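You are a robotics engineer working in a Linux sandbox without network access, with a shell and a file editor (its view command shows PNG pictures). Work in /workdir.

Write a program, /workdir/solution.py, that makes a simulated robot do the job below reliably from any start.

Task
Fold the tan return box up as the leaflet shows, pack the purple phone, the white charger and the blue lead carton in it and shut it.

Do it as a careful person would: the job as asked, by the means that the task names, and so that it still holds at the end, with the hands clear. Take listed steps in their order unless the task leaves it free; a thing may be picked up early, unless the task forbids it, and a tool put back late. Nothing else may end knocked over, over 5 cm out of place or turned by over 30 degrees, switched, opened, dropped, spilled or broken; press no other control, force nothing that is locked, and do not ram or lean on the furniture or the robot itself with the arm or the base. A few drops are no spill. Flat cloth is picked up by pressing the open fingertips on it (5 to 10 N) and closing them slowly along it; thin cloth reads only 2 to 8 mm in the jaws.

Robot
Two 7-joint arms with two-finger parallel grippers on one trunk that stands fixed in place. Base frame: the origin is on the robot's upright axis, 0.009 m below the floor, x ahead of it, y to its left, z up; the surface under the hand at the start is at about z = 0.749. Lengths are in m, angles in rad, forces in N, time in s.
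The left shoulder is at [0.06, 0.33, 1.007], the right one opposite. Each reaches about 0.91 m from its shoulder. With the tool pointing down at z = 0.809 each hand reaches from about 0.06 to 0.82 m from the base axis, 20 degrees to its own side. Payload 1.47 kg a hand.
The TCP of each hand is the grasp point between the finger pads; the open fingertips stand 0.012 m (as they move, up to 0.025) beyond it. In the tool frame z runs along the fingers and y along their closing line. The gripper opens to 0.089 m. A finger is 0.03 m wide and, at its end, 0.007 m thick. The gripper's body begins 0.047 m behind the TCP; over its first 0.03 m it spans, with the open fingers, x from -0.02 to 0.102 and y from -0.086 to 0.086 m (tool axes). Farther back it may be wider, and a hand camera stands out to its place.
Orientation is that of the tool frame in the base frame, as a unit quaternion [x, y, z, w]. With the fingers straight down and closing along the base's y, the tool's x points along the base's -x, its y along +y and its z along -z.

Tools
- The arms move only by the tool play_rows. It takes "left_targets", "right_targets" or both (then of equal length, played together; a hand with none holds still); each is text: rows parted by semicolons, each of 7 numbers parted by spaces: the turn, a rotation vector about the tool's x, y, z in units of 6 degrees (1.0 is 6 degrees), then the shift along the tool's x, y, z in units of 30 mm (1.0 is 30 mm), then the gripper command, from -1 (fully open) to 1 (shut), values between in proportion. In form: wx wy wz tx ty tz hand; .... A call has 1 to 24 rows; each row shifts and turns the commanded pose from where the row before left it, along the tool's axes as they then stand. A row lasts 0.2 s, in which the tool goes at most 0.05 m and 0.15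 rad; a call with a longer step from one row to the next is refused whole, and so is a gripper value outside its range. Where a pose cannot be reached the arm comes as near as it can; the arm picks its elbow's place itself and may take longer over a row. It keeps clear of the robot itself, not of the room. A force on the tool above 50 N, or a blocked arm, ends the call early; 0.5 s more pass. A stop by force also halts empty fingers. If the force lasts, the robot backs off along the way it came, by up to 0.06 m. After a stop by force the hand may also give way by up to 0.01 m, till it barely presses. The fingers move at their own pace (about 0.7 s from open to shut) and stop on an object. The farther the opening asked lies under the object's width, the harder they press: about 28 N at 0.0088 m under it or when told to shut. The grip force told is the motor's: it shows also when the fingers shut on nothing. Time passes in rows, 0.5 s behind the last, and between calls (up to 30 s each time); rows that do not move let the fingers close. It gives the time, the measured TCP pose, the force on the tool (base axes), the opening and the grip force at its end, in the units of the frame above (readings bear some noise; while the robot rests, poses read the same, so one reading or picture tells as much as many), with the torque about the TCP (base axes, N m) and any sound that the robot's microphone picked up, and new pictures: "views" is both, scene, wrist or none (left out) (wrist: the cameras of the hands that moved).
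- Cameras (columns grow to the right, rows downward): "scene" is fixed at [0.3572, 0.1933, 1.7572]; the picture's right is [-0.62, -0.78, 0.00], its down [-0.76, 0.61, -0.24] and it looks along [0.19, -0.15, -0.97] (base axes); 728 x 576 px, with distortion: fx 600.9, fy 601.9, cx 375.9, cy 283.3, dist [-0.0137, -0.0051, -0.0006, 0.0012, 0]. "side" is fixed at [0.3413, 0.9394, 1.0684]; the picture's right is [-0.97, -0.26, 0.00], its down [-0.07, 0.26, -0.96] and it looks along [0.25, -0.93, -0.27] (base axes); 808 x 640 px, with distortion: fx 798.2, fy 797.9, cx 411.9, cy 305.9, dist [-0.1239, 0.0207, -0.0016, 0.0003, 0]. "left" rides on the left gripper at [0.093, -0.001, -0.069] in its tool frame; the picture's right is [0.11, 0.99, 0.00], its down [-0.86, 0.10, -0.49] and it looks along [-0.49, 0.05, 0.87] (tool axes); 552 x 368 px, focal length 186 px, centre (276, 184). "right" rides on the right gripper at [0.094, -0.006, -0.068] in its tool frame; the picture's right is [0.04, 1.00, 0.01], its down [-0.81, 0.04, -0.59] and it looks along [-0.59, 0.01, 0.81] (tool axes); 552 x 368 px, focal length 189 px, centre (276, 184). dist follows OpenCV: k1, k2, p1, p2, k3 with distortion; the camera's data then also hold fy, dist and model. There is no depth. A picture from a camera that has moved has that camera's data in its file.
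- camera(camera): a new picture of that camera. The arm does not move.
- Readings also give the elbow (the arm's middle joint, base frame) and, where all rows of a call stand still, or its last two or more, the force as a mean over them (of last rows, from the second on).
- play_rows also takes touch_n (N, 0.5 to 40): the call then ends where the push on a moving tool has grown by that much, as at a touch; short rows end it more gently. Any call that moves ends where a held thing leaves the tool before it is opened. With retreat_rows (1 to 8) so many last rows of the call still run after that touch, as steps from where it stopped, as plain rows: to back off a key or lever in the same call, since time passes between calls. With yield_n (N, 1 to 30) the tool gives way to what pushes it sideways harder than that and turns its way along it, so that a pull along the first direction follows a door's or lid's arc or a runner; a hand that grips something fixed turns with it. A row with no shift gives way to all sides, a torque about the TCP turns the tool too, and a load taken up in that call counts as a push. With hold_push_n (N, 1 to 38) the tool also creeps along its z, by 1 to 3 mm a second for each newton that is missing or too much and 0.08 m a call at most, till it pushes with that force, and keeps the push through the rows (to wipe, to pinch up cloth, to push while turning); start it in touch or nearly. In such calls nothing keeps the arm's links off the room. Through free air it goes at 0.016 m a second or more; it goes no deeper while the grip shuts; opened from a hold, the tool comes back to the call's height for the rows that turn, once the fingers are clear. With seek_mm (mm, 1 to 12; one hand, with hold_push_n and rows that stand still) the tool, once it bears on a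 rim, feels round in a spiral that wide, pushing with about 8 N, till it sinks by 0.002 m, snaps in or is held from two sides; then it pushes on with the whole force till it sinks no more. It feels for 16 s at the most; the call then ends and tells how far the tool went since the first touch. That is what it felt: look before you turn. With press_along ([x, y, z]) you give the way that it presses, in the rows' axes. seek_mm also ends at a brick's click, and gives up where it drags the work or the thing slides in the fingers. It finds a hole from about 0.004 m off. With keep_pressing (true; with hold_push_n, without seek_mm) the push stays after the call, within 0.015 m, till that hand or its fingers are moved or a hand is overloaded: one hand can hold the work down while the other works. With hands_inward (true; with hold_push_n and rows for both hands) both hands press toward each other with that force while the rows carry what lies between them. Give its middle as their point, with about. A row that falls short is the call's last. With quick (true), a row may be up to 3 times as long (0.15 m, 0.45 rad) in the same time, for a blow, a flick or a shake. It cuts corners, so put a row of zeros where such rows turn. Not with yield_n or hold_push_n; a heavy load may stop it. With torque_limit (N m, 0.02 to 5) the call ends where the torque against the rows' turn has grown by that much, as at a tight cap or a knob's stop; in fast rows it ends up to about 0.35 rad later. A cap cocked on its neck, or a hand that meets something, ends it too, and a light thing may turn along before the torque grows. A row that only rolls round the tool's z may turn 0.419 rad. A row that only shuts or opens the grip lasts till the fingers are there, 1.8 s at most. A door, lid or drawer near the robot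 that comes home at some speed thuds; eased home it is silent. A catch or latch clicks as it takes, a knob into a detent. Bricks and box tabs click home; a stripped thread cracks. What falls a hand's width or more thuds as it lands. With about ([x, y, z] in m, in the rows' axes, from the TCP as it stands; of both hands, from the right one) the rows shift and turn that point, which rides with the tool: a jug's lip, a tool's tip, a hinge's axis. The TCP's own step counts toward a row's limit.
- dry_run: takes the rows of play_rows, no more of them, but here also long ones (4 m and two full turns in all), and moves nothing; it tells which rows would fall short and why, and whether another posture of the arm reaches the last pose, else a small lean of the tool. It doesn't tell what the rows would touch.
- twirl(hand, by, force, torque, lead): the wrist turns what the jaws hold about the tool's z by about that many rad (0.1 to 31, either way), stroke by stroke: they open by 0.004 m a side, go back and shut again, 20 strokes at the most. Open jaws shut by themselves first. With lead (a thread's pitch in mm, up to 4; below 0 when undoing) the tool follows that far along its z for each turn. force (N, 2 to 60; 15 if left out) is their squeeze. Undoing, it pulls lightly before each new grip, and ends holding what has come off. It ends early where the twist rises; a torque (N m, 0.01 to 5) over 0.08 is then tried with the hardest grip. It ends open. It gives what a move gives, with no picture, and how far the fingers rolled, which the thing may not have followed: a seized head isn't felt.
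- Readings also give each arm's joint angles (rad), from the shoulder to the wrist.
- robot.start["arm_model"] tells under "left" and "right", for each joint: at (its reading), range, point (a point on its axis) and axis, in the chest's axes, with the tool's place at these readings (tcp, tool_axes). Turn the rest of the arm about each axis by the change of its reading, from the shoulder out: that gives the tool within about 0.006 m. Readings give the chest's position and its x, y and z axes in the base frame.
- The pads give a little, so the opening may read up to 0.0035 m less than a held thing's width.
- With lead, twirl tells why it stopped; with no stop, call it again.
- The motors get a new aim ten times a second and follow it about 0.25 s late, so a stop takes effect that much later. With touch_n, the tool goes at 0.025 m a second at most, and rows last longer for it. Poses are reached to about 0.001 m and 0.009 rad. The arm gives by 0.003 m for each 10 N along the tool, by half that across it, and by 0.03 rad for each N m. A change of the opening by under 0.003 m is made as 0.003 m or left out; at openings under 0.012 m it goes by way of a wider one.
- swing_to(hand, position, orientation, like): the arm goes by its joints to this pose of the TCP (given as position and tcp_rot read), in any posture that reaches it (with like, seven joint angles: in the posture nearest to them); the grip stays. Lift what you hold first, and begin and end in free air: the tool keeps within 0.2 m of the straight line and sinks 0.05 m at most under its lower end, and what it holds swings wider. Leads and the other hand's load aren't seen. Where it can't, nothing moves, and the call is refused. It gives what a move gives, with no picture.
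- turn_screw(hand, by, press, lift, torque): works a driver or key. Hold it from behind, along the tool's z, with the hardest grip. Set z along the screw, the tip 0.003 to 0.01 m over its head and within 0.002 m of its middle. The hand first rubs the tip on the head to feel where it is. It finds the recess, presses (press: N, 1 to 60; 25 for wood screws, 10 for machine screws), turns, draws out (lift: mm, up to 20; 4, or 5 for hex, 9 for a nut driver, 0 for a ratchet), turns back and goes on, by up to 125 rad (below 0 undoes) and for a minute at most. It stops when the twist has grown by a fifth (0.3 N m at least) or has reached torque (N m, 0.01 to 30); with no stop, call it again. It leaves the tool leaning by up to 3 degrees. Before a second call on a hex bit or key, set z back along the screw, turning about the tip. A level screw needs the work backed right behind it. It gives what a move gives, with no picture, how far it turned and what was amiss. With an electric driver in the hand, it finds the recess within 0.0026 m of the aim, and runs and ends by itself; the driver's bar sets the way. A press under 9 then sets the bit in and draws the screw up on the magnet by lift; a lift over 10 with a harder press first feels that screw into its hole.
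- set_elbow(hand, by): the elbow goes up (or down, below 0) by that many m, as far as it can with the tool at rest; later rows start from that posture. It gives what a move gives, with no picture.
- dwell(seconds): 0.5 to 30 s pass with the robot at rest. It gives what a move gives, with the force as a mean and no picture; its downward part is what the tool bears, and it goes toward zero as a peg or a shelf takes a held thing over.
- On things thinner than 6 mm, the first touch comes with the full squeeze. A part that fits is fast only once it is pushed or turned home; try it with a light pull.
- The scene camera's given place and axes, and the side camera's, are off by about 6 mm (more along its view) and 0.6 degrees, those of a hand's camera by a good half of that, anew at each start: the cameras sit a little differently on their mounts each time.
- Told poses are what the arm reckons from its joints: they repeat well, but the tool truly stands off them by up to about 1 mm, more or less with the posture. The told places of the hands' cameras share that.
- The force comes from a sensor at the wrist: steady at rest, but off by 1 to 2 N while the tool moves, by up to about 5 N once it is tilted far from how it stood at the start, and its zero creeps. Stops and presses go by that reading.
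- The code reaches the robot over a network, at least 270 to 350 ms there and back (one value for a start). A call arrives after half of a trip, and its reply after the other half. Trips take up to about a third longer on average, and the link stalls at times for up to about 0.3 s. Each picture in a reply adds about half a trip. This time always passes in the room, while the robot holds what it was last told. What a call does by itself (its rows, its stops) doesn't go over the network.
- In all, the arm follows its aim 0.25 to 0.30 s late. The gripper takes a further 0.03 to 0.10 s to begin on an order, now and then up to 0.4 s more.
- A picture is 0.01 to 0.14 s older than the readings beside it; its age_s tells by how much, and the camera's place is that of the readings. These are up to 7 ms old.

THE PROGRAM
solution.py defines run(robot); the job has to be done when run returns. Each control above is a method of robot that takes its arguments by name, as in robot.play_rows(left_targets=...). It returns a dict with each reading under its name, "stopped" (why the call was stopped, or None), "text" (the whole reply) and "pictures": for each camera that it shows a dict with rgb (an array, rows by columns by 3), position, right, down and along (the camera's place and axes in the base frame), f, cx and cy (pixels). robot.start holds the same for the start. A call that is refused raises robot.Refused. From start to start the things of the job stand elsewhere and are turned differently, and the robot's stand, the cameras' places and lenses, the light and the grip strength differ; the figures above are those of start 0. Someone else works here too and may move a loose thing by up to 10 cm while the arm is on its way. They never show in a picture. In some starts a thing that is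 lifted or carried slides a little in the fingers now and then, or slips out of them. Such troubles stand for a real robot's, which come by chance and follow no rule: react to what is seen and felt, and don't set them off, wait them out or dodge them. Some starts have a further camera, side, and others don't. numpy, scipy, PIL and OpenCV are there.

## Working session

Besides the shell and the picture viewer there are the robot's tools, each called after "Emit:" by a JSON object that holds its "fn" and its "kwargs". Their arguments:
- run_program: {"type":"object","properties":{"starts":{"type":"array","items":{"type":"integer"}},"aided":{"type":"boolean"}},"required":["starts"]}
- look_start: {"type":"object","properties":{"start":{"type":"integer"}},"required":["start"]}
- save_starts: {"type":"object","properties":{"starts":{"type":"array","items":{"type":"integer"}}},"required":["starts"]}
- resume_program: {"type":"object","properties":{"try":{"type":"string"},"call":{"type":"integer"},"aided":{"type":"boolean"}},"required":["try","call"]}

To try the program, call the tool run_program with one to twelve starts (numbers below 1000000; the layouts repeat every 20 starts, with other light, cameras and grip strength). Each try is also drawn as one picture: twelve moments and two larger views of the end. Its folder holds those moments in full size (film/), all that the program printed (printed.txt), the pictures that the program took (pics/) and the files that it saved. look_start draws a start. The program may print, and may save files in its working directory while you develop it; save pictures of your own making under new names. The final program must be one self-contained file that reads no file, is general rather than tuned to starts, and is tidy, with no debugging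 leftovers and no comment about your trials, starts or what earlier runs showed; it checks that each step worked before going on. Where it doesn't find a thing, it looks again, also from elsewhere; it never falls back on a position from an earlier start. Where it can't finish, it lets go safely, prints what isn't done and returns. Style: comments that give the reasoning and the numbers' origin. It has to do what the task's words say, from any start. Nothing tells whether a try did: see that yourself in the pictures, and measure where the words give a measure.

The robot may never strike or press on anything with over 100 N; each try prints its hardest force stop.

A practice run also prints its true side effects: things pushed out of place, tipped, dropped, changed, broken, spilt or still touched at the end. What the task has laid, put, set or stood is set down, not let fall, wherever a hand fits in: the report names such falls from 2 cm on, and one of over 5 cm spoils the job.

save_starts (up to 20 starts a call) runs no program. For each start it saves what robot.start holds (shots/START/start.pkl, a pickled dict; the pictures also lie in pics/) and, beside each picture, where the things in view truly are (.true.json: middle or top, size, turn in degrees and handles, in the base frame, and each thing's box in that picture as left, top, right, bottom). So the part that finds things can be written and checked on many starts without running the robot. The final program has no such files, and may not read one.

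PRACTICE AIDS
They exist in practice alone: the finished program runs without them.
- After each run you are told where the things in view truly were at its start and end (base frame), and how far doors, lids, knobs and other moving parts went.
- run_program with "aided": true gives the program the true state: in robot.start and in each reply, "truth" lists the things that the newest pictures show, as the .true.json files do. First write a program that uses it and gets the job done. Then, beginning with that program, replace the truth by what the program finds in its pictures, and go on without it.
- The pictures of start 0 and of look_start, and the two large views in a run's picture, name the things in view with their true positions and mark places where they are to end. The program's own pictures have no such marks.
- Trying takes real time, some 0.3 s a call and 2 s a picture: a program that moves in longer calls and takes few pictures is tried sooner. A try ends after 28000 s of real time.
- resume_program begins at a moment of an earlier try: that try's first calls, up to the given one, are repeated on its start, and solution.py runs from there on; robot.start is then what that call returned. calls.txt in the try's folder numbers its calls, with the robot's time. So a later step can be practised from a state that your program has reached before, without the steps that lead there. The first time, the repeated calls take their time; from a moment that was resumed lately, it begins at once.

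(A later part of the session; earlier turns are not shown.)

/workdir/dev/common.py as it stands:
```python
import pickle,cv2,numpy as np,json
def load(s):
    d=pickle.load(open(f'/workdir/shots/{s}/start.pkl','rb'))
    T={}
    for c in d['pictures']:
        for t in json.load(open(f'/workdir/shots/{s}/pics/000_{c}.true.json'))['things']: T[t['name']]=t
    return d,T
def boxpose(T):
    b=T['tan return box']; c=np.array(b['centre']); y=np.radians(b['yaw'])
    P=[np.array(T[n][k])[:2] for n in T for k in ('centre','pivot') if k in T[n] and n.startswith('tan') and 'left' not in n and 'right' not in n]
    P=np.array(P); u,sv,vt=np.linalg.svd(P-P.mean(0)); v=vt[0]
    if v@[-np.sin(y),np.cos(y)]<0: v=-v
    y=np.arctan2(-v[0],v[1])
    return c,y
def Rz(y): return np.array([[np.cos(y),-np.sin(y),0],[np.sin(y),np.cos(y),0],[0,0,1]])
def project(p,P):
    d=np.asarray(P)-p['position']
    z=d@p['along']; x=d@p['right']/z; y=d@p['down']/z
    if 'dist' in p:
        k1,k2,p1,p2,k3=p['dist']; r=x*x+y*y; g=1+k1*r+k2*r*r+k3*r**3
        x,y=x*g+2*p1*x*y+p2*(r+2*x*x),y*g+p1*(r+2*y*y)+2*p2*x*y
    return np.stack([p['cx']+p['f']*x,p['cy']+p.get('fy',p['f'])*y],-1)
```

View /workdir/dev/a.png

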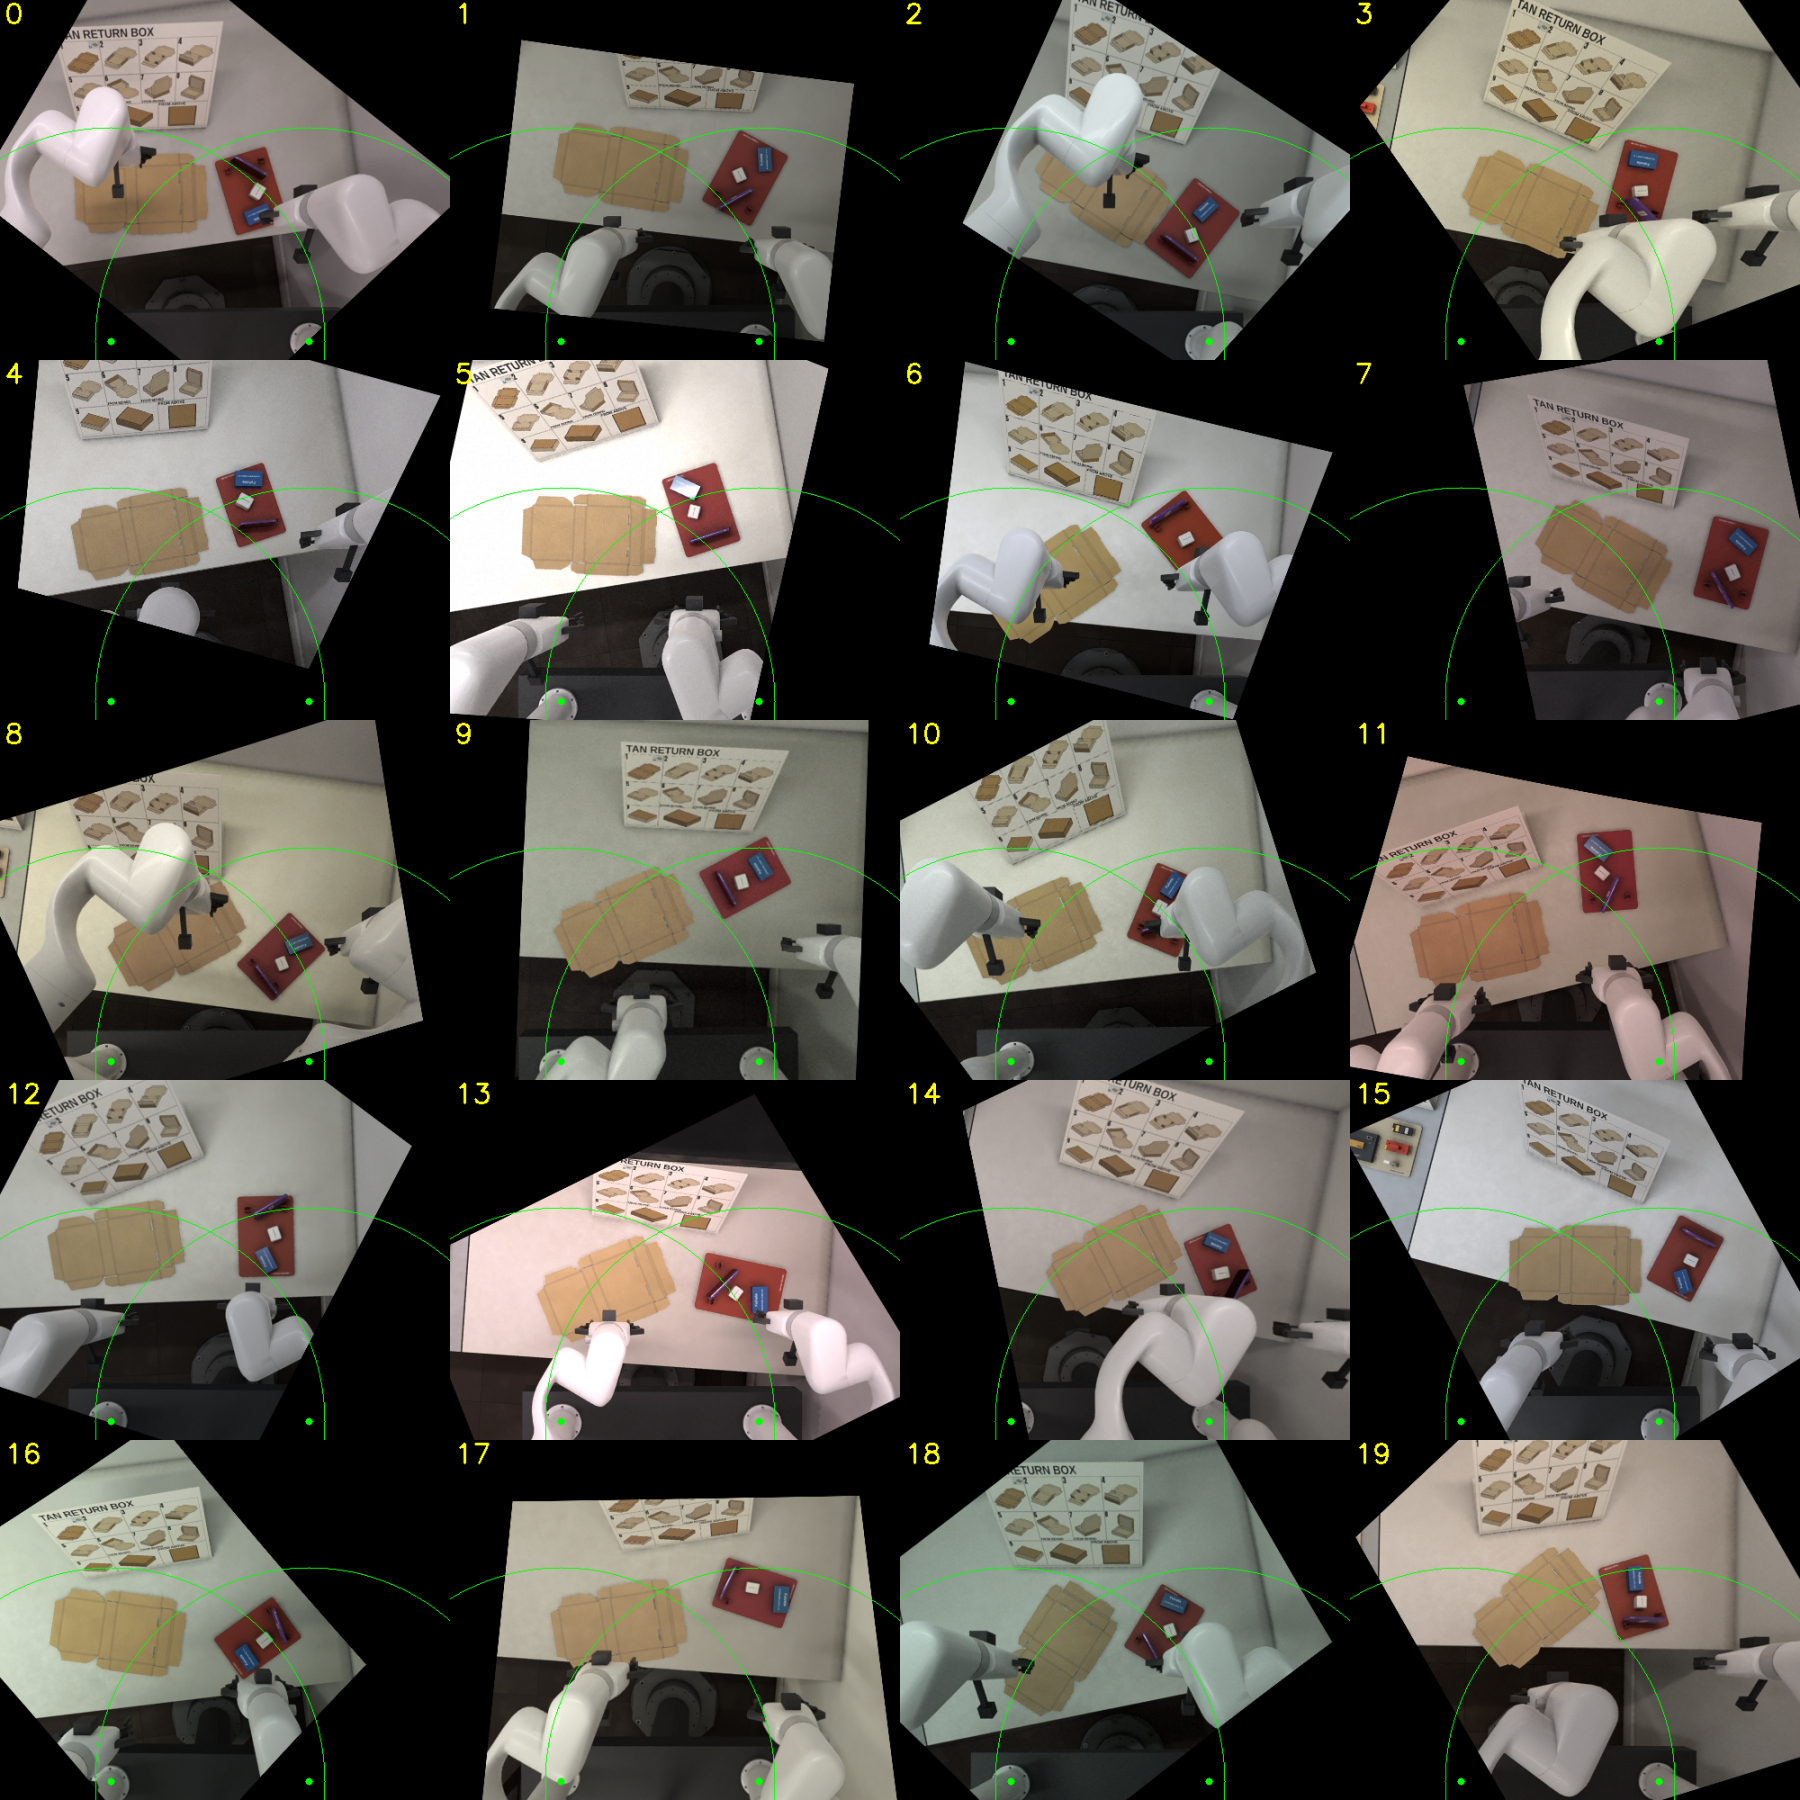

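```bash
cd /workdir && for r in 034 035 036 037 039 040 041; do echo "== $r"; sed -n '/^def run/,$p' runs/${r}_start0/solution.py | cut -c1-330; done; cut -c1-230 runs/036_start0/printed.txt | tail -24; python3 -c "
import pickle
for s in range(0,20):
    d=pickle.load(open(f'shots/{s}/start.pkl','rb')); print(s,[round(x,2) for x in d['pictures']['scene']['position']],d['left_position'],d['right_position'],'side' in d['pictures'])
"
```

```text
== 034
def run(robot):
    b=Bot(robot); b.cam('side'); b.tframe(749); W=b.W; b.st()
    unhold(b,'right',10); hold(b,'right',0,-45,0,35,-90,F=36,high=10)
    fold2(b,'left','right side',(94,30),0,38,450,120,holder='right')
    over(b,'left','right side',(94,30),0,38,450,55,((110,5),(138,8),(160,15)),88)
    b.cam('side'); b.tframe()
    ear(b,'left',1,1,90); ear(b,'left',-1,1,90); b.st()
    unhold(b,'right'); hold(b,'right',40,-145,-90,35,-90,g=40,F=15); b.cam('side')
    ear(b,'left',-1,-1,90); b.do('left',W((0,20,80),down(90)))
    unhold(b,'right',20); hold(b,'right',-40,-145,-90,35,-90,g=40,F=15,high=20)
    ear(b,'left',1,-1,90); b.st()
    for s,n in((1,'right side'),(-1,'left side')): over(b,'left',n,(94*s,20),90-90*s,38,450,75,((92,3),),85)
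    b.do('left',W((0,100,120),down(90))); unhold(b,'right'); b.cam('side'); b.st()
== 035
def run(robot):
    b=Bot(robot); b.cam('side'); b.tframe(749); W=b.W; b.st()
    unhold(b,'right',40); hold(b,'right',0,-45,0,35,-90,F=36,high=10)
    fold2(b,'left','right side',(94,30),0,38,450,120,holder='right')
    over(b,'left','right side',(94,30),0,38,450,55,((110,5),(138,8),(160,15)),88)
    b.cam('side'); b.tframe()
    ear(b,'left',1,1,90); ear(b,'left',-1,1,90); b.st()
    unhold(b,'right'); hold(b,'right',40,-145,-90,35,-90,g=40,F=15); b.cam('side')
    ear(b,'left',-1,-1,90); b.do('left',W((0,20,80),down(90)))
    unhold(b,'right',20); hold(b,'right',-40,-145,-90,35,-90,g=40,F=15,high=20)
    ear(b,'left',1,-1,90); b.st()
    for s,n in((1,'right side'),(-1,'left side')): over(b,'left',n,(94*s,20),90-90*s,38,450,75,((92,3),),85)
    b.do('left',W((0,100,120),down(90))); unhold(b,'right'); b.cam('side'); b.st()
== 036
def run(robot):
    b=Bot(robot); b.cam('side'); b.tframe(749); W=b.W; b.st()
    hold(b,'left',0,50,360,35,90,F=36); b.st('hold')
    ear(b,'right',1,-1,-90,lean=15,z=24)
    over(b,'right','right side',(94,-45),0,38,-90,75,((92,3),),85)
    b.do('right',W((0,-130,80),down(0))); b.cam('right'); b.tframe()
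    front0(b,'right',0); roll(b,'right',0)
== 037
def run(robot):
    b=Bot(robot); b.cam('right'); b.tframe(749); W=b.W; b.st()
    unhold(b,'left',40); hold(b,'left',0,50,360,35,90,F=38,high=10)
    over(b,'right','right side',(94,-45),0,38,-90,75,((92,3),),85,lean=15)
    b.do('right',W((0,-130,80),down(0))); b.cam('right'); b.tframe()
    front0(b,'right',0); roll(b,'right',0)
== 039
def run(robot):
    b=Bot(robot); b.g['right']=44; b.cam('right'); b.tframe(749); W=b.W; b.st()
    frontup(b,'right',0); roll(b,'right',0)
== 040
def run(robot):
    b=Bot(robot); b.cam('right'); b.tframe(749); W=b.W; b.st(); h='right'
    b.do(h,W((0,-40,25),down(0)),W((0,-36,40),down(0),step=10),W((0,-45,65),down(0),step=10),W((0,-80,80),down(0),step=10),W((0,-110,80),down(0),step=10)); fst(b,h,'free')
    front2(b,'right',0)
== 041
def run(robot):
    b=Bot(robot); b.cam('right'); b.tframe(749); W=b.W; h='right'
    b.do(h,W((0,-70,55),down(0),24),W((0,-68,55),down(0)),W((0,-68,55),down(0)),W((0,-68,43),down(0),step=5),W((0,-68,41),down(0),step=4,F=-20*Z)); fst(b,h,'press'); wait(b,2)
    b.do(h,W((0,-68,43),down(0),step=4),W((0,-68,90),down(0))); fst(b,h,'off')
    b.do('left',b.rel('left',(0,0,60))); b.do('left',W((0,260,150),down(360)))
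    swing(b,'left',W((0,260,150),down(450)))
    hold(b,'right',0,150,0,35,-90,F=34,high=90); b.cam('left'); b.tframe(); b.st()
    fold3(b,'left','right lid wing',(89.5,210),0,29.5,450,105,'right'); b.tframe()
    fold3(b,'left','left lid wing',(-89.5,210),180,29.5,450,105,'right'); b.tframe()
    b.do('left',W((0,280,90),down(450),44),W((0,280,90),down(360),44))
    fold3(b,'left','lid flap',(0,249.9),90,29.7,360,105,'right'); b.cam('left'); b.st()
   off right [  2.2 -17.   39.5]
[7] 92 t=211.0 l:[ 0.3 45.5  3.6] F[-2.7  1.5 25. ] g0.0 r:[102.6 -60.1  72.1] F[-0.6 -0.7  0.4] g0.0 LBE=91 LFE=93 LS=92 RBE=88 RFE=86 RS=79 | box [0. 0. 2.] 1.0 0 
[8] held t=213.8 l:[ 0.4 45.5  3.6] F[-2.4  1.2 25.1] g0.0 r:[102.6 -59.8  72.2] F[-0.5 -0.2 -0.2] g0.0 LBE=91 LFE=93 LS=92 RBE=88 RFE=86 RS=79 | box [0. 0. 2.] 1.0 0 
   note: ['right hand out of reach, approached as far as the arm can: row 1 (row 1: the arm is stretched; short by 0.008 m and 0.017 rad)']
   off right [-10.4 -16.7  -2.8]
[9] free t=215.0 l:[ 0.4 45.5  3.6] F[-2.   1.1 25. ] g0.0 r:[102.1 -60.2  70.5] F[-0.4 -0.3  0.1] g0.0 LBE=91 LFE=93 LS=92 RBE=88 RFE=86 RS=79 | box [0. 0. 2.] 1.0 0 
frame [557. 164. 749.] 1.34
[12] hook [   0.2 -132.2    1.3] F [ 0.1 -9.2  1.4] gap 45.2/44.0 grip 3.6 ABC -0 0 0 S 92 79 E 93 86 [0. 0.] 1.0
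   stopped: stopped in row 3 (right hand): the held thing left the tool; the commanded pose is now the measured one
[15] first [ -0.9 -98.2  61.7] F [-0.3 -0.5  0.1] gap 43.6/44.0 grip 0.1 ABC 0 1 1 S 92 79 E 93 86 [ 1. -0.] 1.0
[17] up [  0.6 -84.3  66.1] F [-0.3 -0.3  0. ] gap 11.6/12.0 grip 0.0 ABC 0 1 1 S 92 79 E 93 86 [ 1. -0.] 1.0
[18] grip [  0.4 -84.8  66.9] F [-0.3 -0.3  0.1] gap 0.0/0.0 grip 22.9 ABC 0 1 1 S 92 79 E 93 86 [ 1. -0.] 1.0
[20] half [   0.9 -109.3   42.8] F [-0.6 -0.4 -0.1] gap 0.0/0.0 grip 22.6 ABC 0 1 1 S 92 79 E 93 86 [ 1. -0.] 1.0
[21] down [   0.9 -111.4   23.5] F [-0.3 -0.5 -0.6] gap 0.0/0.0 grip 22.6 ABC 0 1 1 S 92 79 E 93 86 [ 1. -0.] 1.0
[23] held [   0.8 -111.4   23.3] F [-0.4 -0.6 -0.5] gap 0.0/0.0 grip 22.6 ABC 0 1 1 S 92 79 E 93 86 [ 1. -0.] 1.0
[24] back [   0.6 -111.4   45.2] F [-0.4 -0.3 -0.1] gap 0.0/0.0 grip 22.7 ABC 0 1 1 S 92 79 E 93 86 [ 1. -0.] 1.0
[25] open [   0.5 -111.6   44.1] F [-0.3 -0.7 -0.1] gap 24.1/24.0 grip 0.0 ABC 0 1 1 S 92 79 E 93 86 [ 1. -0.] 1.0
[26] free [   0.8 -108.2   73.3] F [-0.4 -0.5  0.1] gap 24.1/24.0 grip 0.0 ABC 0 1 1 S 92 79 E 93 86 [ 1. -0.] 1.0
[28] up [ -0.9 -50.9  45.3] F [-0.5 -0.2  0.2] gap 0.0/0.0 grip 22.8 ABC 0 1 1 S 92 79 E 93 86 [ 1. -0.] 1.0
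[30] 110 [ -1.8 -50.3  31.2] F [-1.   0.5  0.4] gap 0.0/0.0 grip 22.6 ABC 0 1 1 S 92 79 E 93 86 [ 1. -0.] 1.0
[31] 136 [ -2.3 -54.5  30.2] F [-0.6  0.6  0.4] gap 0.0/0.0 grip 22.6 ABC 0 1 1 S 92 79 E 93 86 [ 1. -0.] 1.0
[33] 146 [ -1.6 -55.6  27.4] F [-0.6  0.7  0.5] gap 0.0/0.0 grip 22.4 ABC 0 1 1 S 92 79 E 93 86 [ 1. -0.] 1.0
[35] held [ -2.2 -55.8  27.3] F [-0.6  0.6  0.5] gap 0.0/0.0 grip 22.8 ABC 0 1 1 S 92 79 E 93 86 [ 1. -0.] 1.0
[36] free [  0.3 -98.5  66.2] F [-0.6  0.9  0.5] gap 0.0/0.0 grip 22.0 ABC 0 1 1 S 92 79 E 93 86 [ 1. -0.] 1.0
0 [np.float64(0.36), np.float64(0.19), np.float64(1.76)] [0.5926, 0.2655, 0.9991] [0.4435, -0.1327, 1.0163] True
1 [np.float64(0.58), np.float64(-0.09), np.float64(1.78)] [0.4585, 0.0665, 0.9864] [0.4363, -0.309, 0.998] True
2 [np.float64(0.27), np.float64(0.05), np.float64(1.72)] [0.5273, 0.0085, 1.0318] [0.409, -0.3507, 1.0601] True
3 [np.float64(0.41), np.float64(0.31), np.float64(1.7)] [0.3899, 0.042, 1.0903] [0.4482, -0.2903, 1.0351] True
4 [np.float64(0.38), np.float64(0.13), np.float64(1.72)] [0.3692, 0.129, 1.0785] [0.5438, -0.2517, 0.9819] True
5 [np.float64(0.61), np.float64(-0.17), np.float64(1.77)] [0.428, 0.1759, 1.0533] [0.4415, -0.1387, 1.0448] True
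6 [np.float64(0.28), np.float64(0.06), np.float64(1.81)] [0.4299, 0.1713, 1.0122] [0.4245, -0.1832, 1.0142] True
7 [np.float64(0.58), np.float64(-0.37), np.float64(1.8)] [0.4616, -0.032, 1.0054] [0.2834, -0.4401, 1.0305] True
8 [np.float64(0.23), np.float64(-0.08), np.float64(1.79)] [0.4627, 0.0184, 1.0653] [0.3732, -0.3527, 1.071] True
9 [np.float64(0.61), np.float64(0.05), np.float64(1.82)] [0.3883, 0.0519, 1.0668] [0.5042, -0.3459, 1.0305] True
10 [np.float64(0.24), np.float64(-0.06), np.float64(1.77)] [0.4141, 0.2067, 1.093] [0.426, -0.181, 1.0302] True
11 [np.float64(0.68), np.float64(0.01), np.float64(1.81)] [0.3989, 0.2356, 1.0576] [0.4475, -0.1175, 1.022] True
12 [np.float64(0.52), np.float64(-0.2), np.float64(1.79)] [0.426, 0.1812, 1.0033] [0.4628, -0.1654, 0.9805] True
13 [np.float64(0.63), np.float64(0.14), np.float64(2.14)] [0.431, 0.1691, 1.0227] [0.4593, -0.2723, 1.0252] True
14 [np.float64(0.53), np.float64(0.23), np.float64(1.73)] [0.4624, -0.0136, 1.0747] [0.41, -0.3597, 1.0553] True
15 [np.float64(0.71), np.float64(-0.24), np.float64(1.78)] [0.4618, -0.0294, 1.0143] [0.431, -0.4739, 1.0063] True
16 [np.float64(0.71), np.float64(-0.03), np.float64(1.77)] [0.4049, 0.2252, 1.0771] [0.4872, -0.1169, 1.0261] True
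17 [np.float64(0.76), np.float64(-0.11), np.float64(1.81)] [0.5214, 0.0817, 1.026] [0.4298, -0.3177, 1.0267] True
18 [np.float64(0.35), np.float64(-0.09), np.float64(1.76)] [0.4164, 0.2012, 1.0802] [0.4208, -0.1929, 1.0523] True
19 [np.float64(0.43), np.float64(0.26), np.float64(1.72)] [0.372, 0.1237, 1.0755] [0.4492, -0.3286, 0.993] True
```

```bash
cd /workdir/dev && python3 -c "
from common import *
np.set_printoptions(precision=0,suppress=True,linewidth=200)
def rect(t):
    c=np.array(t['centre'][:2])*1000; y=np.radians(t['yaw']); L,W=np.array(t['size'][:2])*500
    P=np.array([[a*L,b*W] for a in np.linspace(-1,1,21) for b in np.linspace(-1,1,21)])@Rz(y)[:2,:2].T+c; return P
for s in range(20):
    d,T=load(s); o=[]
    for n in ('purple phone','white charger','blue lead carton'):
        t=T.get(n)
        if not t: o.append('--'); continue
        c=np.array(t['centre'])*1000; az=np.degrees(np.arctan2(c[1]+330,c[0]-60))
        o.append('r%d az%d y%d t%d %s'%(np.hypot(c[0]-60,c[1]+330),az,(t['yaw']-az+90)%180-90,t['tilt'],np.array(t['size'])*1000))
    g=''
    if 'white charger' in T and 'blue lead carton' in T: g=round(np.linalg.norm(rect(T['white charger'])[:,None]-rect(T['blue lead carton']),axis=2).min())
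    print(s,' | '.join(o),g)
"
```

```text
0 r608 az20 y-16 t90 [ 57. 122.   8.] | r528 az19 y-51 t0 [46. 37. 22.] | r458 az22 y89 t0 [82. 46. 19.] 18
1 r488 az8 y34 t90 [ 60. 129.   9.] | r562 az5 y18 t0 [43. 36. 21.] | r612 az-2 y5 t0 [79. 44. 18.] 44
2 r326 az16 y-54 t90 [ 63. 134.   9.] | r361 az6 y12 t0 [43. 35. 21.] | r444 az0 y-45 t0 [77. 43. 19.] 29
3 r426 az8 y-47 t90 [ 60. 127.   9.] | r496 az6 y86 t0 [44. 36. 21.] | r599 az4 y75 t0 [88. 50. 17.] 57
4 r613 az17 y-46 t90 [ 54. 116.   8.] | r699 az17 y43 t0 [47. 38. 24.] | r766 az15 y73 t0 [87. 49. 18.] 22
5 r587 az16 y10 t90 [ 60. 129.   9.] | r675 az18 y-32 t0 [42. 35. 22.] | r758 az18 y46 t0 [88. 49. 18.] 14
6 r652 az12 y2 t90 [ 61. 130.   9.] | r561 az7 y-70 t0 [44. 36. 23.] | r488 az1 y0 t0 [83. 46. 17.] 23
7 r423 az-27 y-24 t90 [ 62. 132.   9.] | r487 az-28 y51 t0 [47. 39. 22.] | r592 az-26 y74 t0 [86. 48. 19.] 46
8 r303 az28 y-37 t90 [ 56. 119.   8.] | r336 az15 y6 t0 [42. 34. 21.] | r392 az4 y-71 t0 [82. 46. 18.] 18
9 r595 az11 y-75 t90 [ 57. 122.   8.] | r611 az5 y10 t0 [46. 37. 22.] | r658 az0 y31 t0 [82. 46. 18.] 32
10 r463 az21 y4 t90 [ 60. 129.   9.] | r529 az18 y-47 t0 [47. 38. 24.] | r591 az12 y-46 t0 [80. 45. 17.] 21
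11 r581 az17 y63 t90 [ 59. 125.   9.] | r653 az17 y31 t0 [41. 34. 23.] | r734 az16 y34 t0 [85. 48. 18.] 12
12 r716 az10 y41 t90 [ 60. 128.   9.] | r630 az10 y8 t0 [44. 36. 22.] | r552 az14 y12 t0 [78. 44. 19.] 20
13 r484 az16 y16 t90 [ 61. 131.   9.] | r441 az11 y-47 t0 [42. 34. 21.] | r410 az1 y0 t0 [87. 49. 19.] 28
14 r451 az-8 y33 t90 [ 54. 116.   8.] | r485 az-3 y-74 t0 [46. 38. 24.] | r587 az-1 y67 t0 [78. 44. 18.] 43
15 r641 az-10 y-41 t90 [ 54. 115.   8.] | r563 az-10 y74 t0 [41. 34. 21.] | r491 az-8 y25 t0 [77. 43. 18.] 13
16 r546 az12 y88 t90 [ 54. 115.   8.] | r509 az18 y-69 t0 [46. 38. 21.] | r478 az26 y7 t0 [80. 45. 19.] 32
17 r659 az9 y41 t90 [ 55. 117.   8.] | r630 az2 y77 t0 [41. 34. 20.] | r595 az-6 y3 t0 [87. 49. 17.] 49
18 r482 az23 y-43 t90 [ 55. 117.   8.] | r521 az14 y3 t0 [42. 35. 24.] | r606 az11 y56 t0 [80. 45. 17.] 39
19 r542 az7 y6 t90 [ 56. 121.   8.] | r603 az6 y-6 t0 [41. 34. 24.] | r682 az7 y-2 t0 [80. 45. 19.] 17
```

Emit:
{"fn": "save_starts", "kwargs": {"starts": [20,21,22,23,24,25,26,27,28,29,30,31,32,33,34,35,36,37,38,39]}}

```text
shots/20: start.pkl, pics/000_scene.true.json, pics/000_right.true.json, pics/000_left.true.json, pics/000_side.true.json
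shots/21: start.pkl, pics/000_scene.true.json, pics/000_right.true.json, pics/000_left.true.json, pics/000_side.true.json
shots/22: start.pkl, pics/000_scene.true.json, pics/000_right.true.json, pics/000_left.true.json, pics/000_side.true.json
shots/23: start.pkl, pics/000_scene.true.json, pics/000_right.true.json, pics/000_left.true.json, pics/000_side.true.json
shots/24: start.pkl, pics/000_scene.true.json, pics/000_right.true.json, pics/000_left.true.json, pics/000_side.true.json
shots/25: start.pkl, pics/000_scene.true.json, pics/000_right.true.json, pics/000_left.true.json, pics/000_side.true.json
shots/26: start.pkl, pics/000_scene.true.json, pics/000_right.true.json, pics/000_left.true.json, pics/000_side.true.json
shots/27: start.pkl, pics/000_scene.true.json, pics/000_right.true.json, pics/000_left.true.json, pics/000_side.true.json
shots/28: start.pkl, pics/000_scene.true.json, pics/000_right.true.json, pics/000_left.true.json, pics/000_side.true.json
shots/29: start.pkl, pics/000_scene.true.json, pics/000_right.true.json, pics/000_left.true.json, pics/000_side.true.json
shots/30: start.pkl, pics/000_scene.true.json, pics/000_right.true.json, pics/000_left.true.json, pics/000_side.true.json
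shots/31: start.pkl, pics/000_scene.true.json, pics/000_right.true.json, pics/000_left.true.json, pics/000_side.true.json
shots/32: start.pkl, pics/000_scene.true.json, pics/000_right.true.json, pics/000_left.true.json, pics/000_side.true.json
shots/33: start.pkl, pics/000_scene.true.json, pics/000_right.true.json, pics/000_left.true.json, pics/000_side.true.json
shots/34: start.pkl, pics/000_scene.true.json, pics/000_right.true.json, pics/000_left.true.json, pics/000_side.true.json
shots/35: start.pkl, pics/000_scene.true.json, pics/000_right.true.json, pics/000_left.true.json, pics/000_side.true.json
shots/36: start.pkl, pics/000_scene.true.json, pics/000_right.true.json, pics/000_left.true.json, pics/000_side.true.json
shots/37: start.pkl, pics/000_scene.true.json, pics/000_right.true.json, pics/000_left.true.json, pics/000_side.true.json
shots/38: start.pkl, pics/000_scene.true.json, pics/000_right.true.json, pics/000_left.true.json, pics/000_side.true.json
shots/39: start.pkl, pics/000_scene.true.json, pics/000_right.true.json, pics/000_left.true.json, pics/000_side.true.json
```

```bash
cd /workdir/dev && python3 -c "
from common import *
for s in range(20):
    d,T=load(s); e,U=load(s+20); o=[]
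    for n in ('tan return box','purple phone','white charger','blue lead carton','red job board'):
        if n in T and n in U: o.append((round(1000*np.abs(np.subtract(T[n]['centre'],U[n]['centre']))[:2].max()),T[n]['size']==U[n]['size']))
    print(s,o,U['tan return box']['centre'][2]-T['tan return box']['centre'][2],[(k,round(p['f']),'dist' in p) for k,p in e['pictures'].items()],e['left_position']==d['left_position'])
ims=[np.hstack([cv2.resize(load(s)[0]['pictures'][c]['rgb'][...,::-1],(276,184)) for s in r for c in ('left','right')]) for r in np.arange(18).reshape(6,3)+20]
cv2.imwrite('a.png',np.vstack(ims))
"
```

```text
0 [(0, True), (0, True), (0, True), (0, True), (0, True)] 0.0 [('scene', 603, True), ('right', 186, False), ('left', 170, False), ('side', 685, True)] False
1 [(0, True), (0, True), (0, True), (0, True), (0, True)] 0.0 [('scene', 657, True), ('right', 183, False), ('left', 191, False), ('side', 732, True)] False
2 [(0, True), (0, True), (0, True), (0, True)] 0.0 [('scene', 576, True), ('right', 190, False), ('left', 175, False), ('side', 781, True)] False
3 [(0, True), (0, True), (0, True), (0, True)] 0.0 [('scene', 678, True), ('right', 196, False), ('left', 189, False), ('side', 699, True)] False
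4 [(0, True), (0, True), (0, True), (0, True), (0, True)] 0.0 [('scene', 613, True), ('right', 205, False), ('left', 187, False), ('side', 676, True)] False
5 [(0, True), (0, True), (0, True), (0, True), (0, True)] 0.0 [('scene', 493, True), ('right', 164, False), ('left', 193, False), ('side', 752, True)] False
6 [(0, True), (0, True), (0, True), (0, True)] 0.0 [('scene', 785, True), ('right', 192, False), ('left', 189, False), ('side', 802, True)] False
7 [(0, True), (0, True), (0, True), (0, True)] 0.0 [('scene', 708, True), ('right', 183, False), ('left', 169, False), ('side', 753, True)] False
8 [(0, True), (0, True), (0, True), (0, True)] 0.0 [('scene', 646, True), ('right', 170, False), ('left', 174, False), ('side', 683, True)] False
9 [(0, True), (0, True), (0, True), (0, True), (0, True)] 0.0 [('scene', 747, True), ('right', 177, False), ('left', 204, False), ('side', 665, True)] False
10 [(0, True), (0, True), (0, True), (0, True), (0, True)] 0.0 [('scene', 510, True), ('right', 203, False), ('left', 189, False), ('side', 632, True)] False
11 [(0, True), (1, True), (0, True), (0, True)] 0.0 [('scene', 770, True), ('right', 205, False), ('left', 207, False), ('side', 803, True)] False
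12 [(0, True), (0, True), (1, True), (0, True), (0, True)] 0.0 [('scene', 508, True), ('right', 177, False), ('left', 164, False), ('side', 708, True)] False
13 [(1, True), (0, True), (0, True), (0, True), (0, True)] 0.0 [('scene', 631, True), ('right', 188, False), ('left', 175, False), ('side', 659, True)] False
14 [(0, True), (0, True), (0, True), (0, True)] 0.0 [('scene', 541, True), ('right', 164, False), ('left', 178, False), ('side', 794, True)] False
15 [(0, True), (0, True), (0, True), (0, True), (0, True)] 0.0 [('scene', 482, True), ('right', 177, False), ('left', 199, False), ('side', 638, True)] False
16 [(0, True), (0, True), (0, True), (0, True), (0, True)] 0.0 [('scene', 608, True), ('right', 194, False), ('left', 190, False), ('side', 766, True)] False
17 [(0, True), (0, True), (0, True), (0, True)] 0.0 [('scene', 793, True), ('right', 183, False), ('left', 170, False), ('side', 664, True)] False
18 [(0, True), (0, True), (0, True), (0, True)] 0.0 [('scene', 599, True), ('right', 185, False), ('left', 186, False), ('side', 794, True)] False
19 [(0, True), (0, True), (0, True), (0, True), (0, True)] 0.0 [('scene', 638, True), ('right', 174, False), ('left', 169, False), ('side', 687, True)] False
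```

View /workdir/dev/a.png

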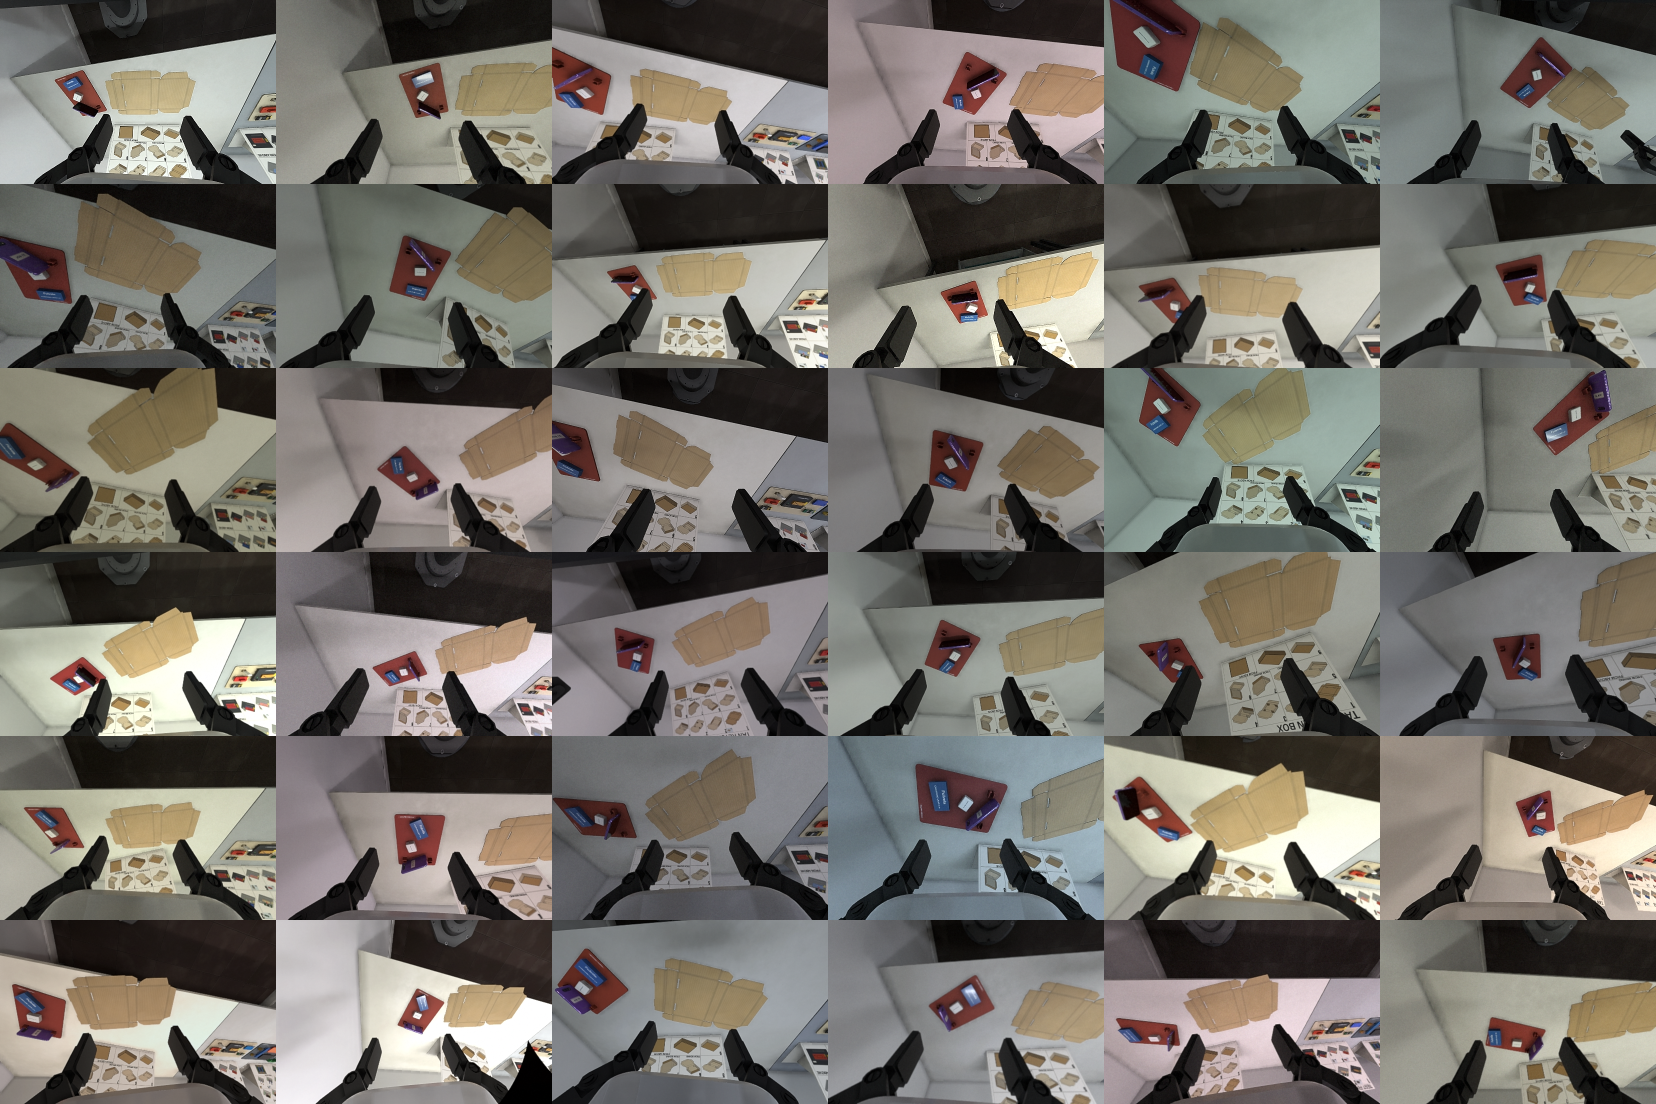

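View /workdir/dev/blank.png

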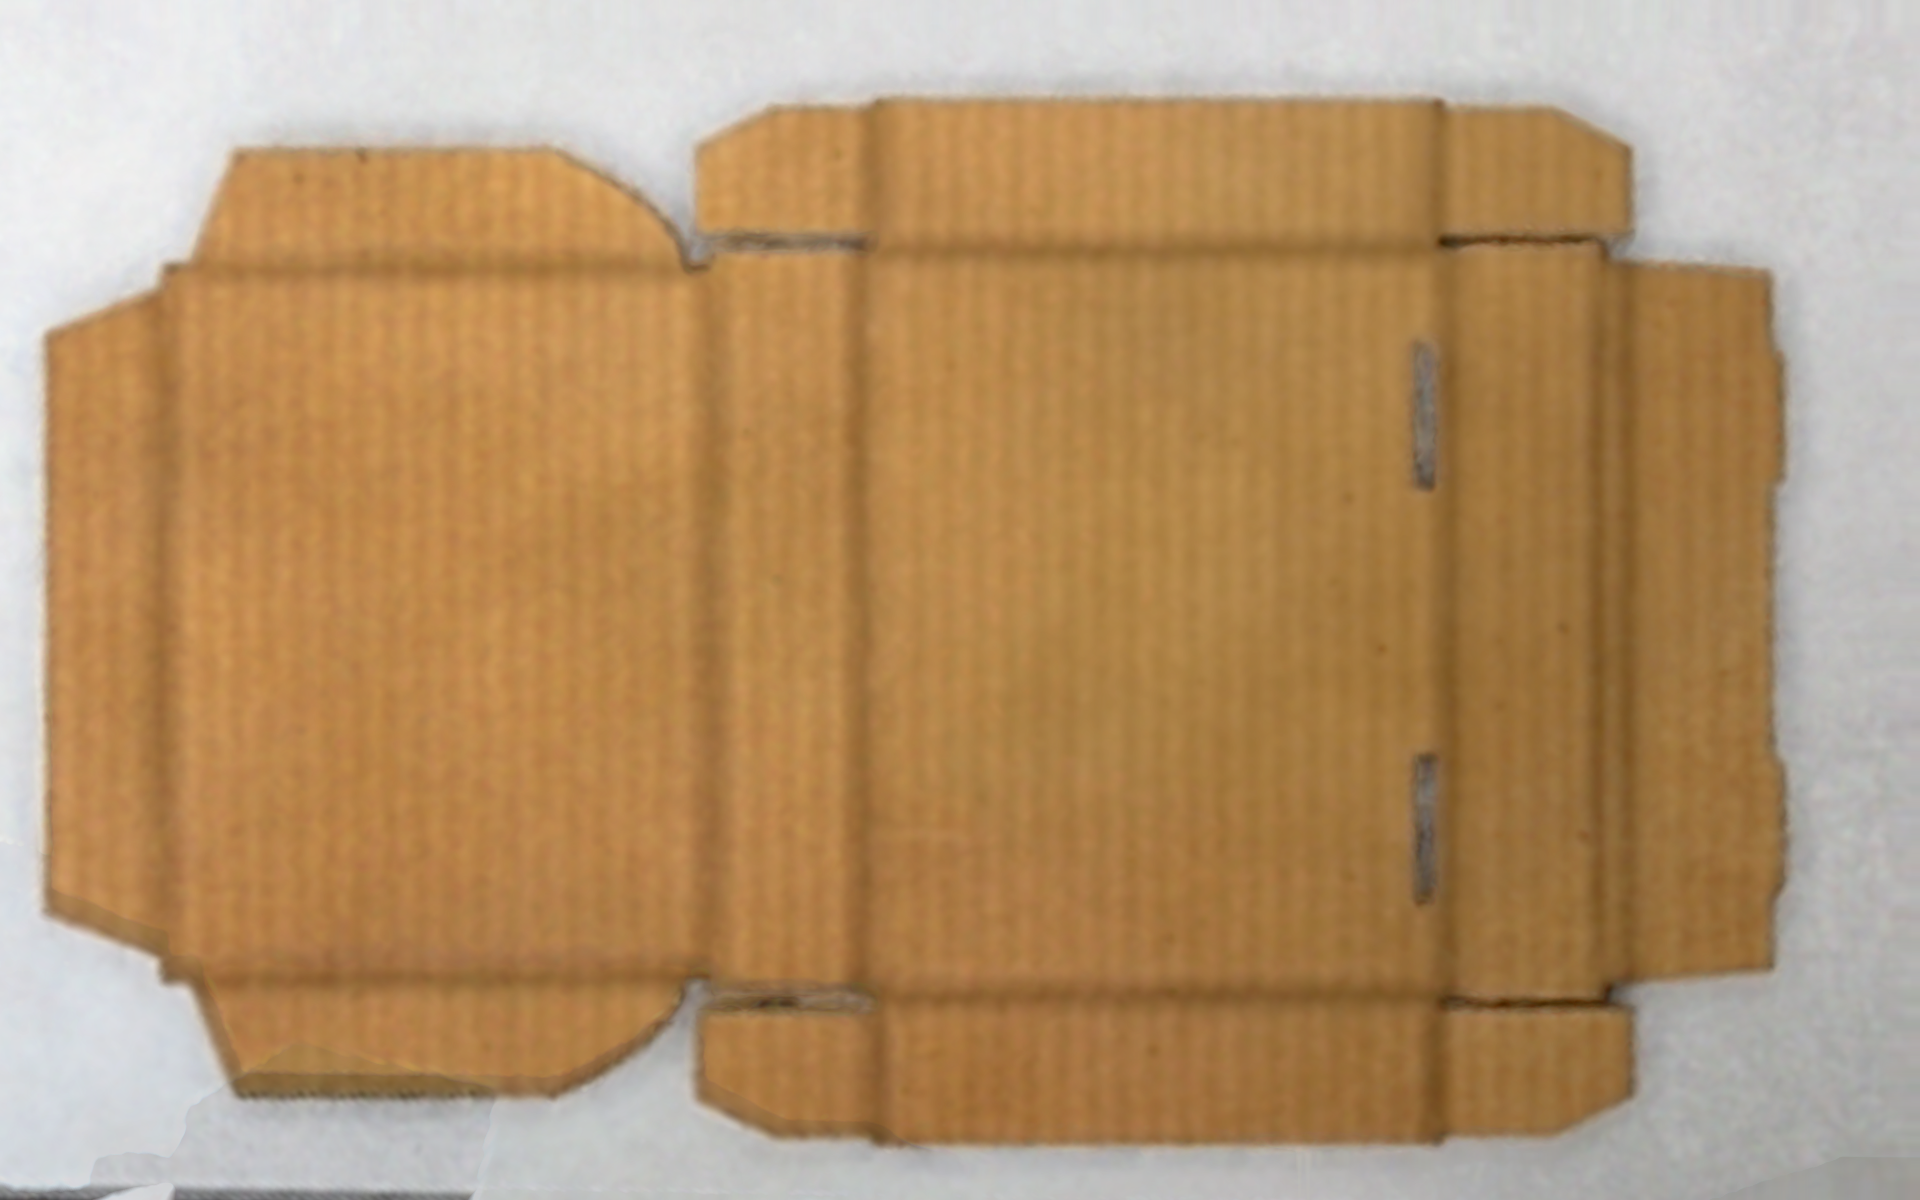

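```bash
cd /workdir/dev && cat rect.py | head -40; python3 -c "
from common import *
d,T=load(21); p=d['pictures']['left']; print({k:v for k,v in p.items() if k!='rgb'}); print([k for k in d])"
```

```text
from common import *
res=0.00025
V,U=np.meshgrid(np.arange(0.3,-0.18,-res),np.arange(0.15,-0.15,-res))
ref=None;acc=[]
for s in [1,4,5,7,12,16,17,19,11,9,15]:
    d,T=load(s); c,y=boxpose(T)
    P=np.stack([U,V,0*U+0.0015],-1)@Rz(y).T+c
    p=d['pictures']['scene']; uv=project(p,P).astype(np.float32)
    im=cv2.remap(p['rgb'],uv[...,0],uv[...,1],cv2.INTER_CUBIC).astype(np.float32)
    im/=np.median(im[20:50,200:1700].reshape(-1,3),0)/170
    g=np.log(im[...,0]+5)-np.log(im[...,2]+5)
    g=cv2.resize(g,None,fx=.25,fy=.25,interpolation=cv2.INTER_AREA)
    if ref is None: ref=g
    w=np.eye(2,3,dtype=np.float32)
    sh,_=cv2.phaseCorrelate(ref,g); w[:,2]=sh
    try: cc,w=cv2.findTransformECC(ref,g,w,cv2.MOTION_AFFINE,(3,200,1e-6),None,5)
    except Exception as e: print(s,'fail'); continue
    print(s,cc,w.round(3).tolist()); w[:,2]*=4
    if cc>.95: acc.append(cv2.warpAffine(im,w,im.shape[1::-1],flags=cv2.INTER_CUBIC|cv2.WARP_INVERSE_MAP,borderMode=cv2.BORDER_REPLICATE))
im=np.clip((np.median(acc,0)-60)*2,0,255).astype(np.uint8)[...,::-1].copy()
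cv2.imwrite('/workdir/dev/blank.png',im)
# leaflets
ims=[]
for s in range(20):
    d,T=load(s); p=d['pictures']['side']
    ims.append(cv2.resize(p['rgb'][100:480,0:460,::-1],(400,330)))
cv2.imwrite('/workdir/dev/b.png',np.vstack([np.hstack(ims[i*5:i*5+5]) for i in range(4)]))
{'position': array([0.3553, 0.1372, 1.0616]), 'right': array([-0.0988,  0.9949, -0.0195]), 'down': array([0.8115, 0.092 , 0.5771]), 'along': array([ 0.5759,  0.0412, -0.8165]), 'f': 191.0, 'cx': 276.0, 'cy': 184.0, 'age_s': 0.047}
['stopped', 'text', 'time_s', 'left_position', 'left_tcp_rot', 'left_wrist_force', 'left_wrist_torque', 'left_finger_gap', 'left_gripper_force', 'left_joint angles', 'left_elbow', 'right_position', 'right_tcp_rot', 'right_wrist_force', 'right_wrist_torque', 'right_finger_gap', 'right_gripper_force', 'right_joint angles', 'right_elbow', 'chest position', 'chest axes', 'pictures', 'arm_model']
```

```bash
mkdir -p /workdir/src && cd /workdir && cd dev && cat > col.py <<'EOF'
from common import *
np.set_printoptions(precision=2,suppress=True,linewidth=200)
def white(rgb):
    p=cv2.blur(rgb,(5,5))[::3,::3].reshape(-1,3).astype(float); p=p[(p.min(1)>45)&(p.max(1)<248)]
    c=np.log(p[:,[0,2]]/p[:,[1]]); m=np.median(c,0)
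    for r in (.15,.1,.06,.06): m=c[np.linalg.norm(c-m,axis=1)<r].mean(0)
    return np.exp([m[0],0,m[1]])
S={k:[] for k in ('card','table','board','floor','w')}
for s in range(40):
    d,T=load(s); c,y=boxpose(T)
    for k in ('scene','left','right'):
        p=d['pictures'][k]; w=white(p['rgb']); S['w'].append(w); im=cv2.blur(p['rgb'],(3,3)).astype(float)/w+4
        def at(P):
            uv=project(p,P).round().astype(int); ok=(uv>=0).all(1)&(uv<im.shape[1::-1]).all(1); q=im[uv[ok,1],uv[ok,0]]
            return np.c_[np.log(q[:,0]/q[:,1]),np.log(q[:,1]/q[:,2]),q[:,1]]
        q=at(np.array([[u,v,0] for u in np.linspace(-.08,.08,9) for v in np.linspace(-.13,.24,19)])@Rz(y).T+c); q=q[(q[:,1]>.12)&(q[:,2]>45)]
        if len(q)>40: S['card'].append(np.r_[np.median(q,0),q.std(0)])
        if 'red job board' in T:
            q=at(np.array([[u,v,0] for u in np.linspace(-.07,.07,9) for v in np.linspace(-.07,.07,9)])+T['red job board']['centre']); q=q[q[:,0]>.4]
            if len(q)>20: S['board'].append(np.median(q,0))
        q=at(np.array([[x,v,.74] for x in np.linspace(.2,.26,4) for v in np.linspace(.2,.4,9)])); q=q[q[:,2]<60]
        if len(q)>10: S['floor'].append(np.median(q,0))
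for k,v in S.items():
    if v: print(k,len(v)); print(np.percentile(v,[0,5,50,95,100],axis=0).T)
EOF
python3 col.py
```

```text
card 120
[[  0.1    0.12   0.15   0.17   0.21]
 [  0.17   0.2    0.24   0.3    0.38]
 [ 93.   105.95 136.5  175.05 199.  ]
 [  0.     0.     0.01   0.01   0.02]
 [  0.01   0.01   0.01   0.02   0.03]
 [  3.76   4.38   6.72  13.08  19.02]]
board 89
[[ 0.57  0.62  0.7   0.81  0.89]
 [-0.12 -0.07  0.08  0.2   0.23]
 [34.   41.   52.5  71.8  78.5 ]]
floor 42
[[ 0.08  0.09  0.12  0.17  0.2 ]
 [ 0.    0.02  0.07  0.14  0.15]
 [20.   22.05 29.75 45.9  49.  ]]
w 120
[[0.88 0.92 1.01 1.09 1.18]
 [1.   1.   1.   1.   1.  ]
 [0.82 0.87 0.97 1.03 1.07]]
```

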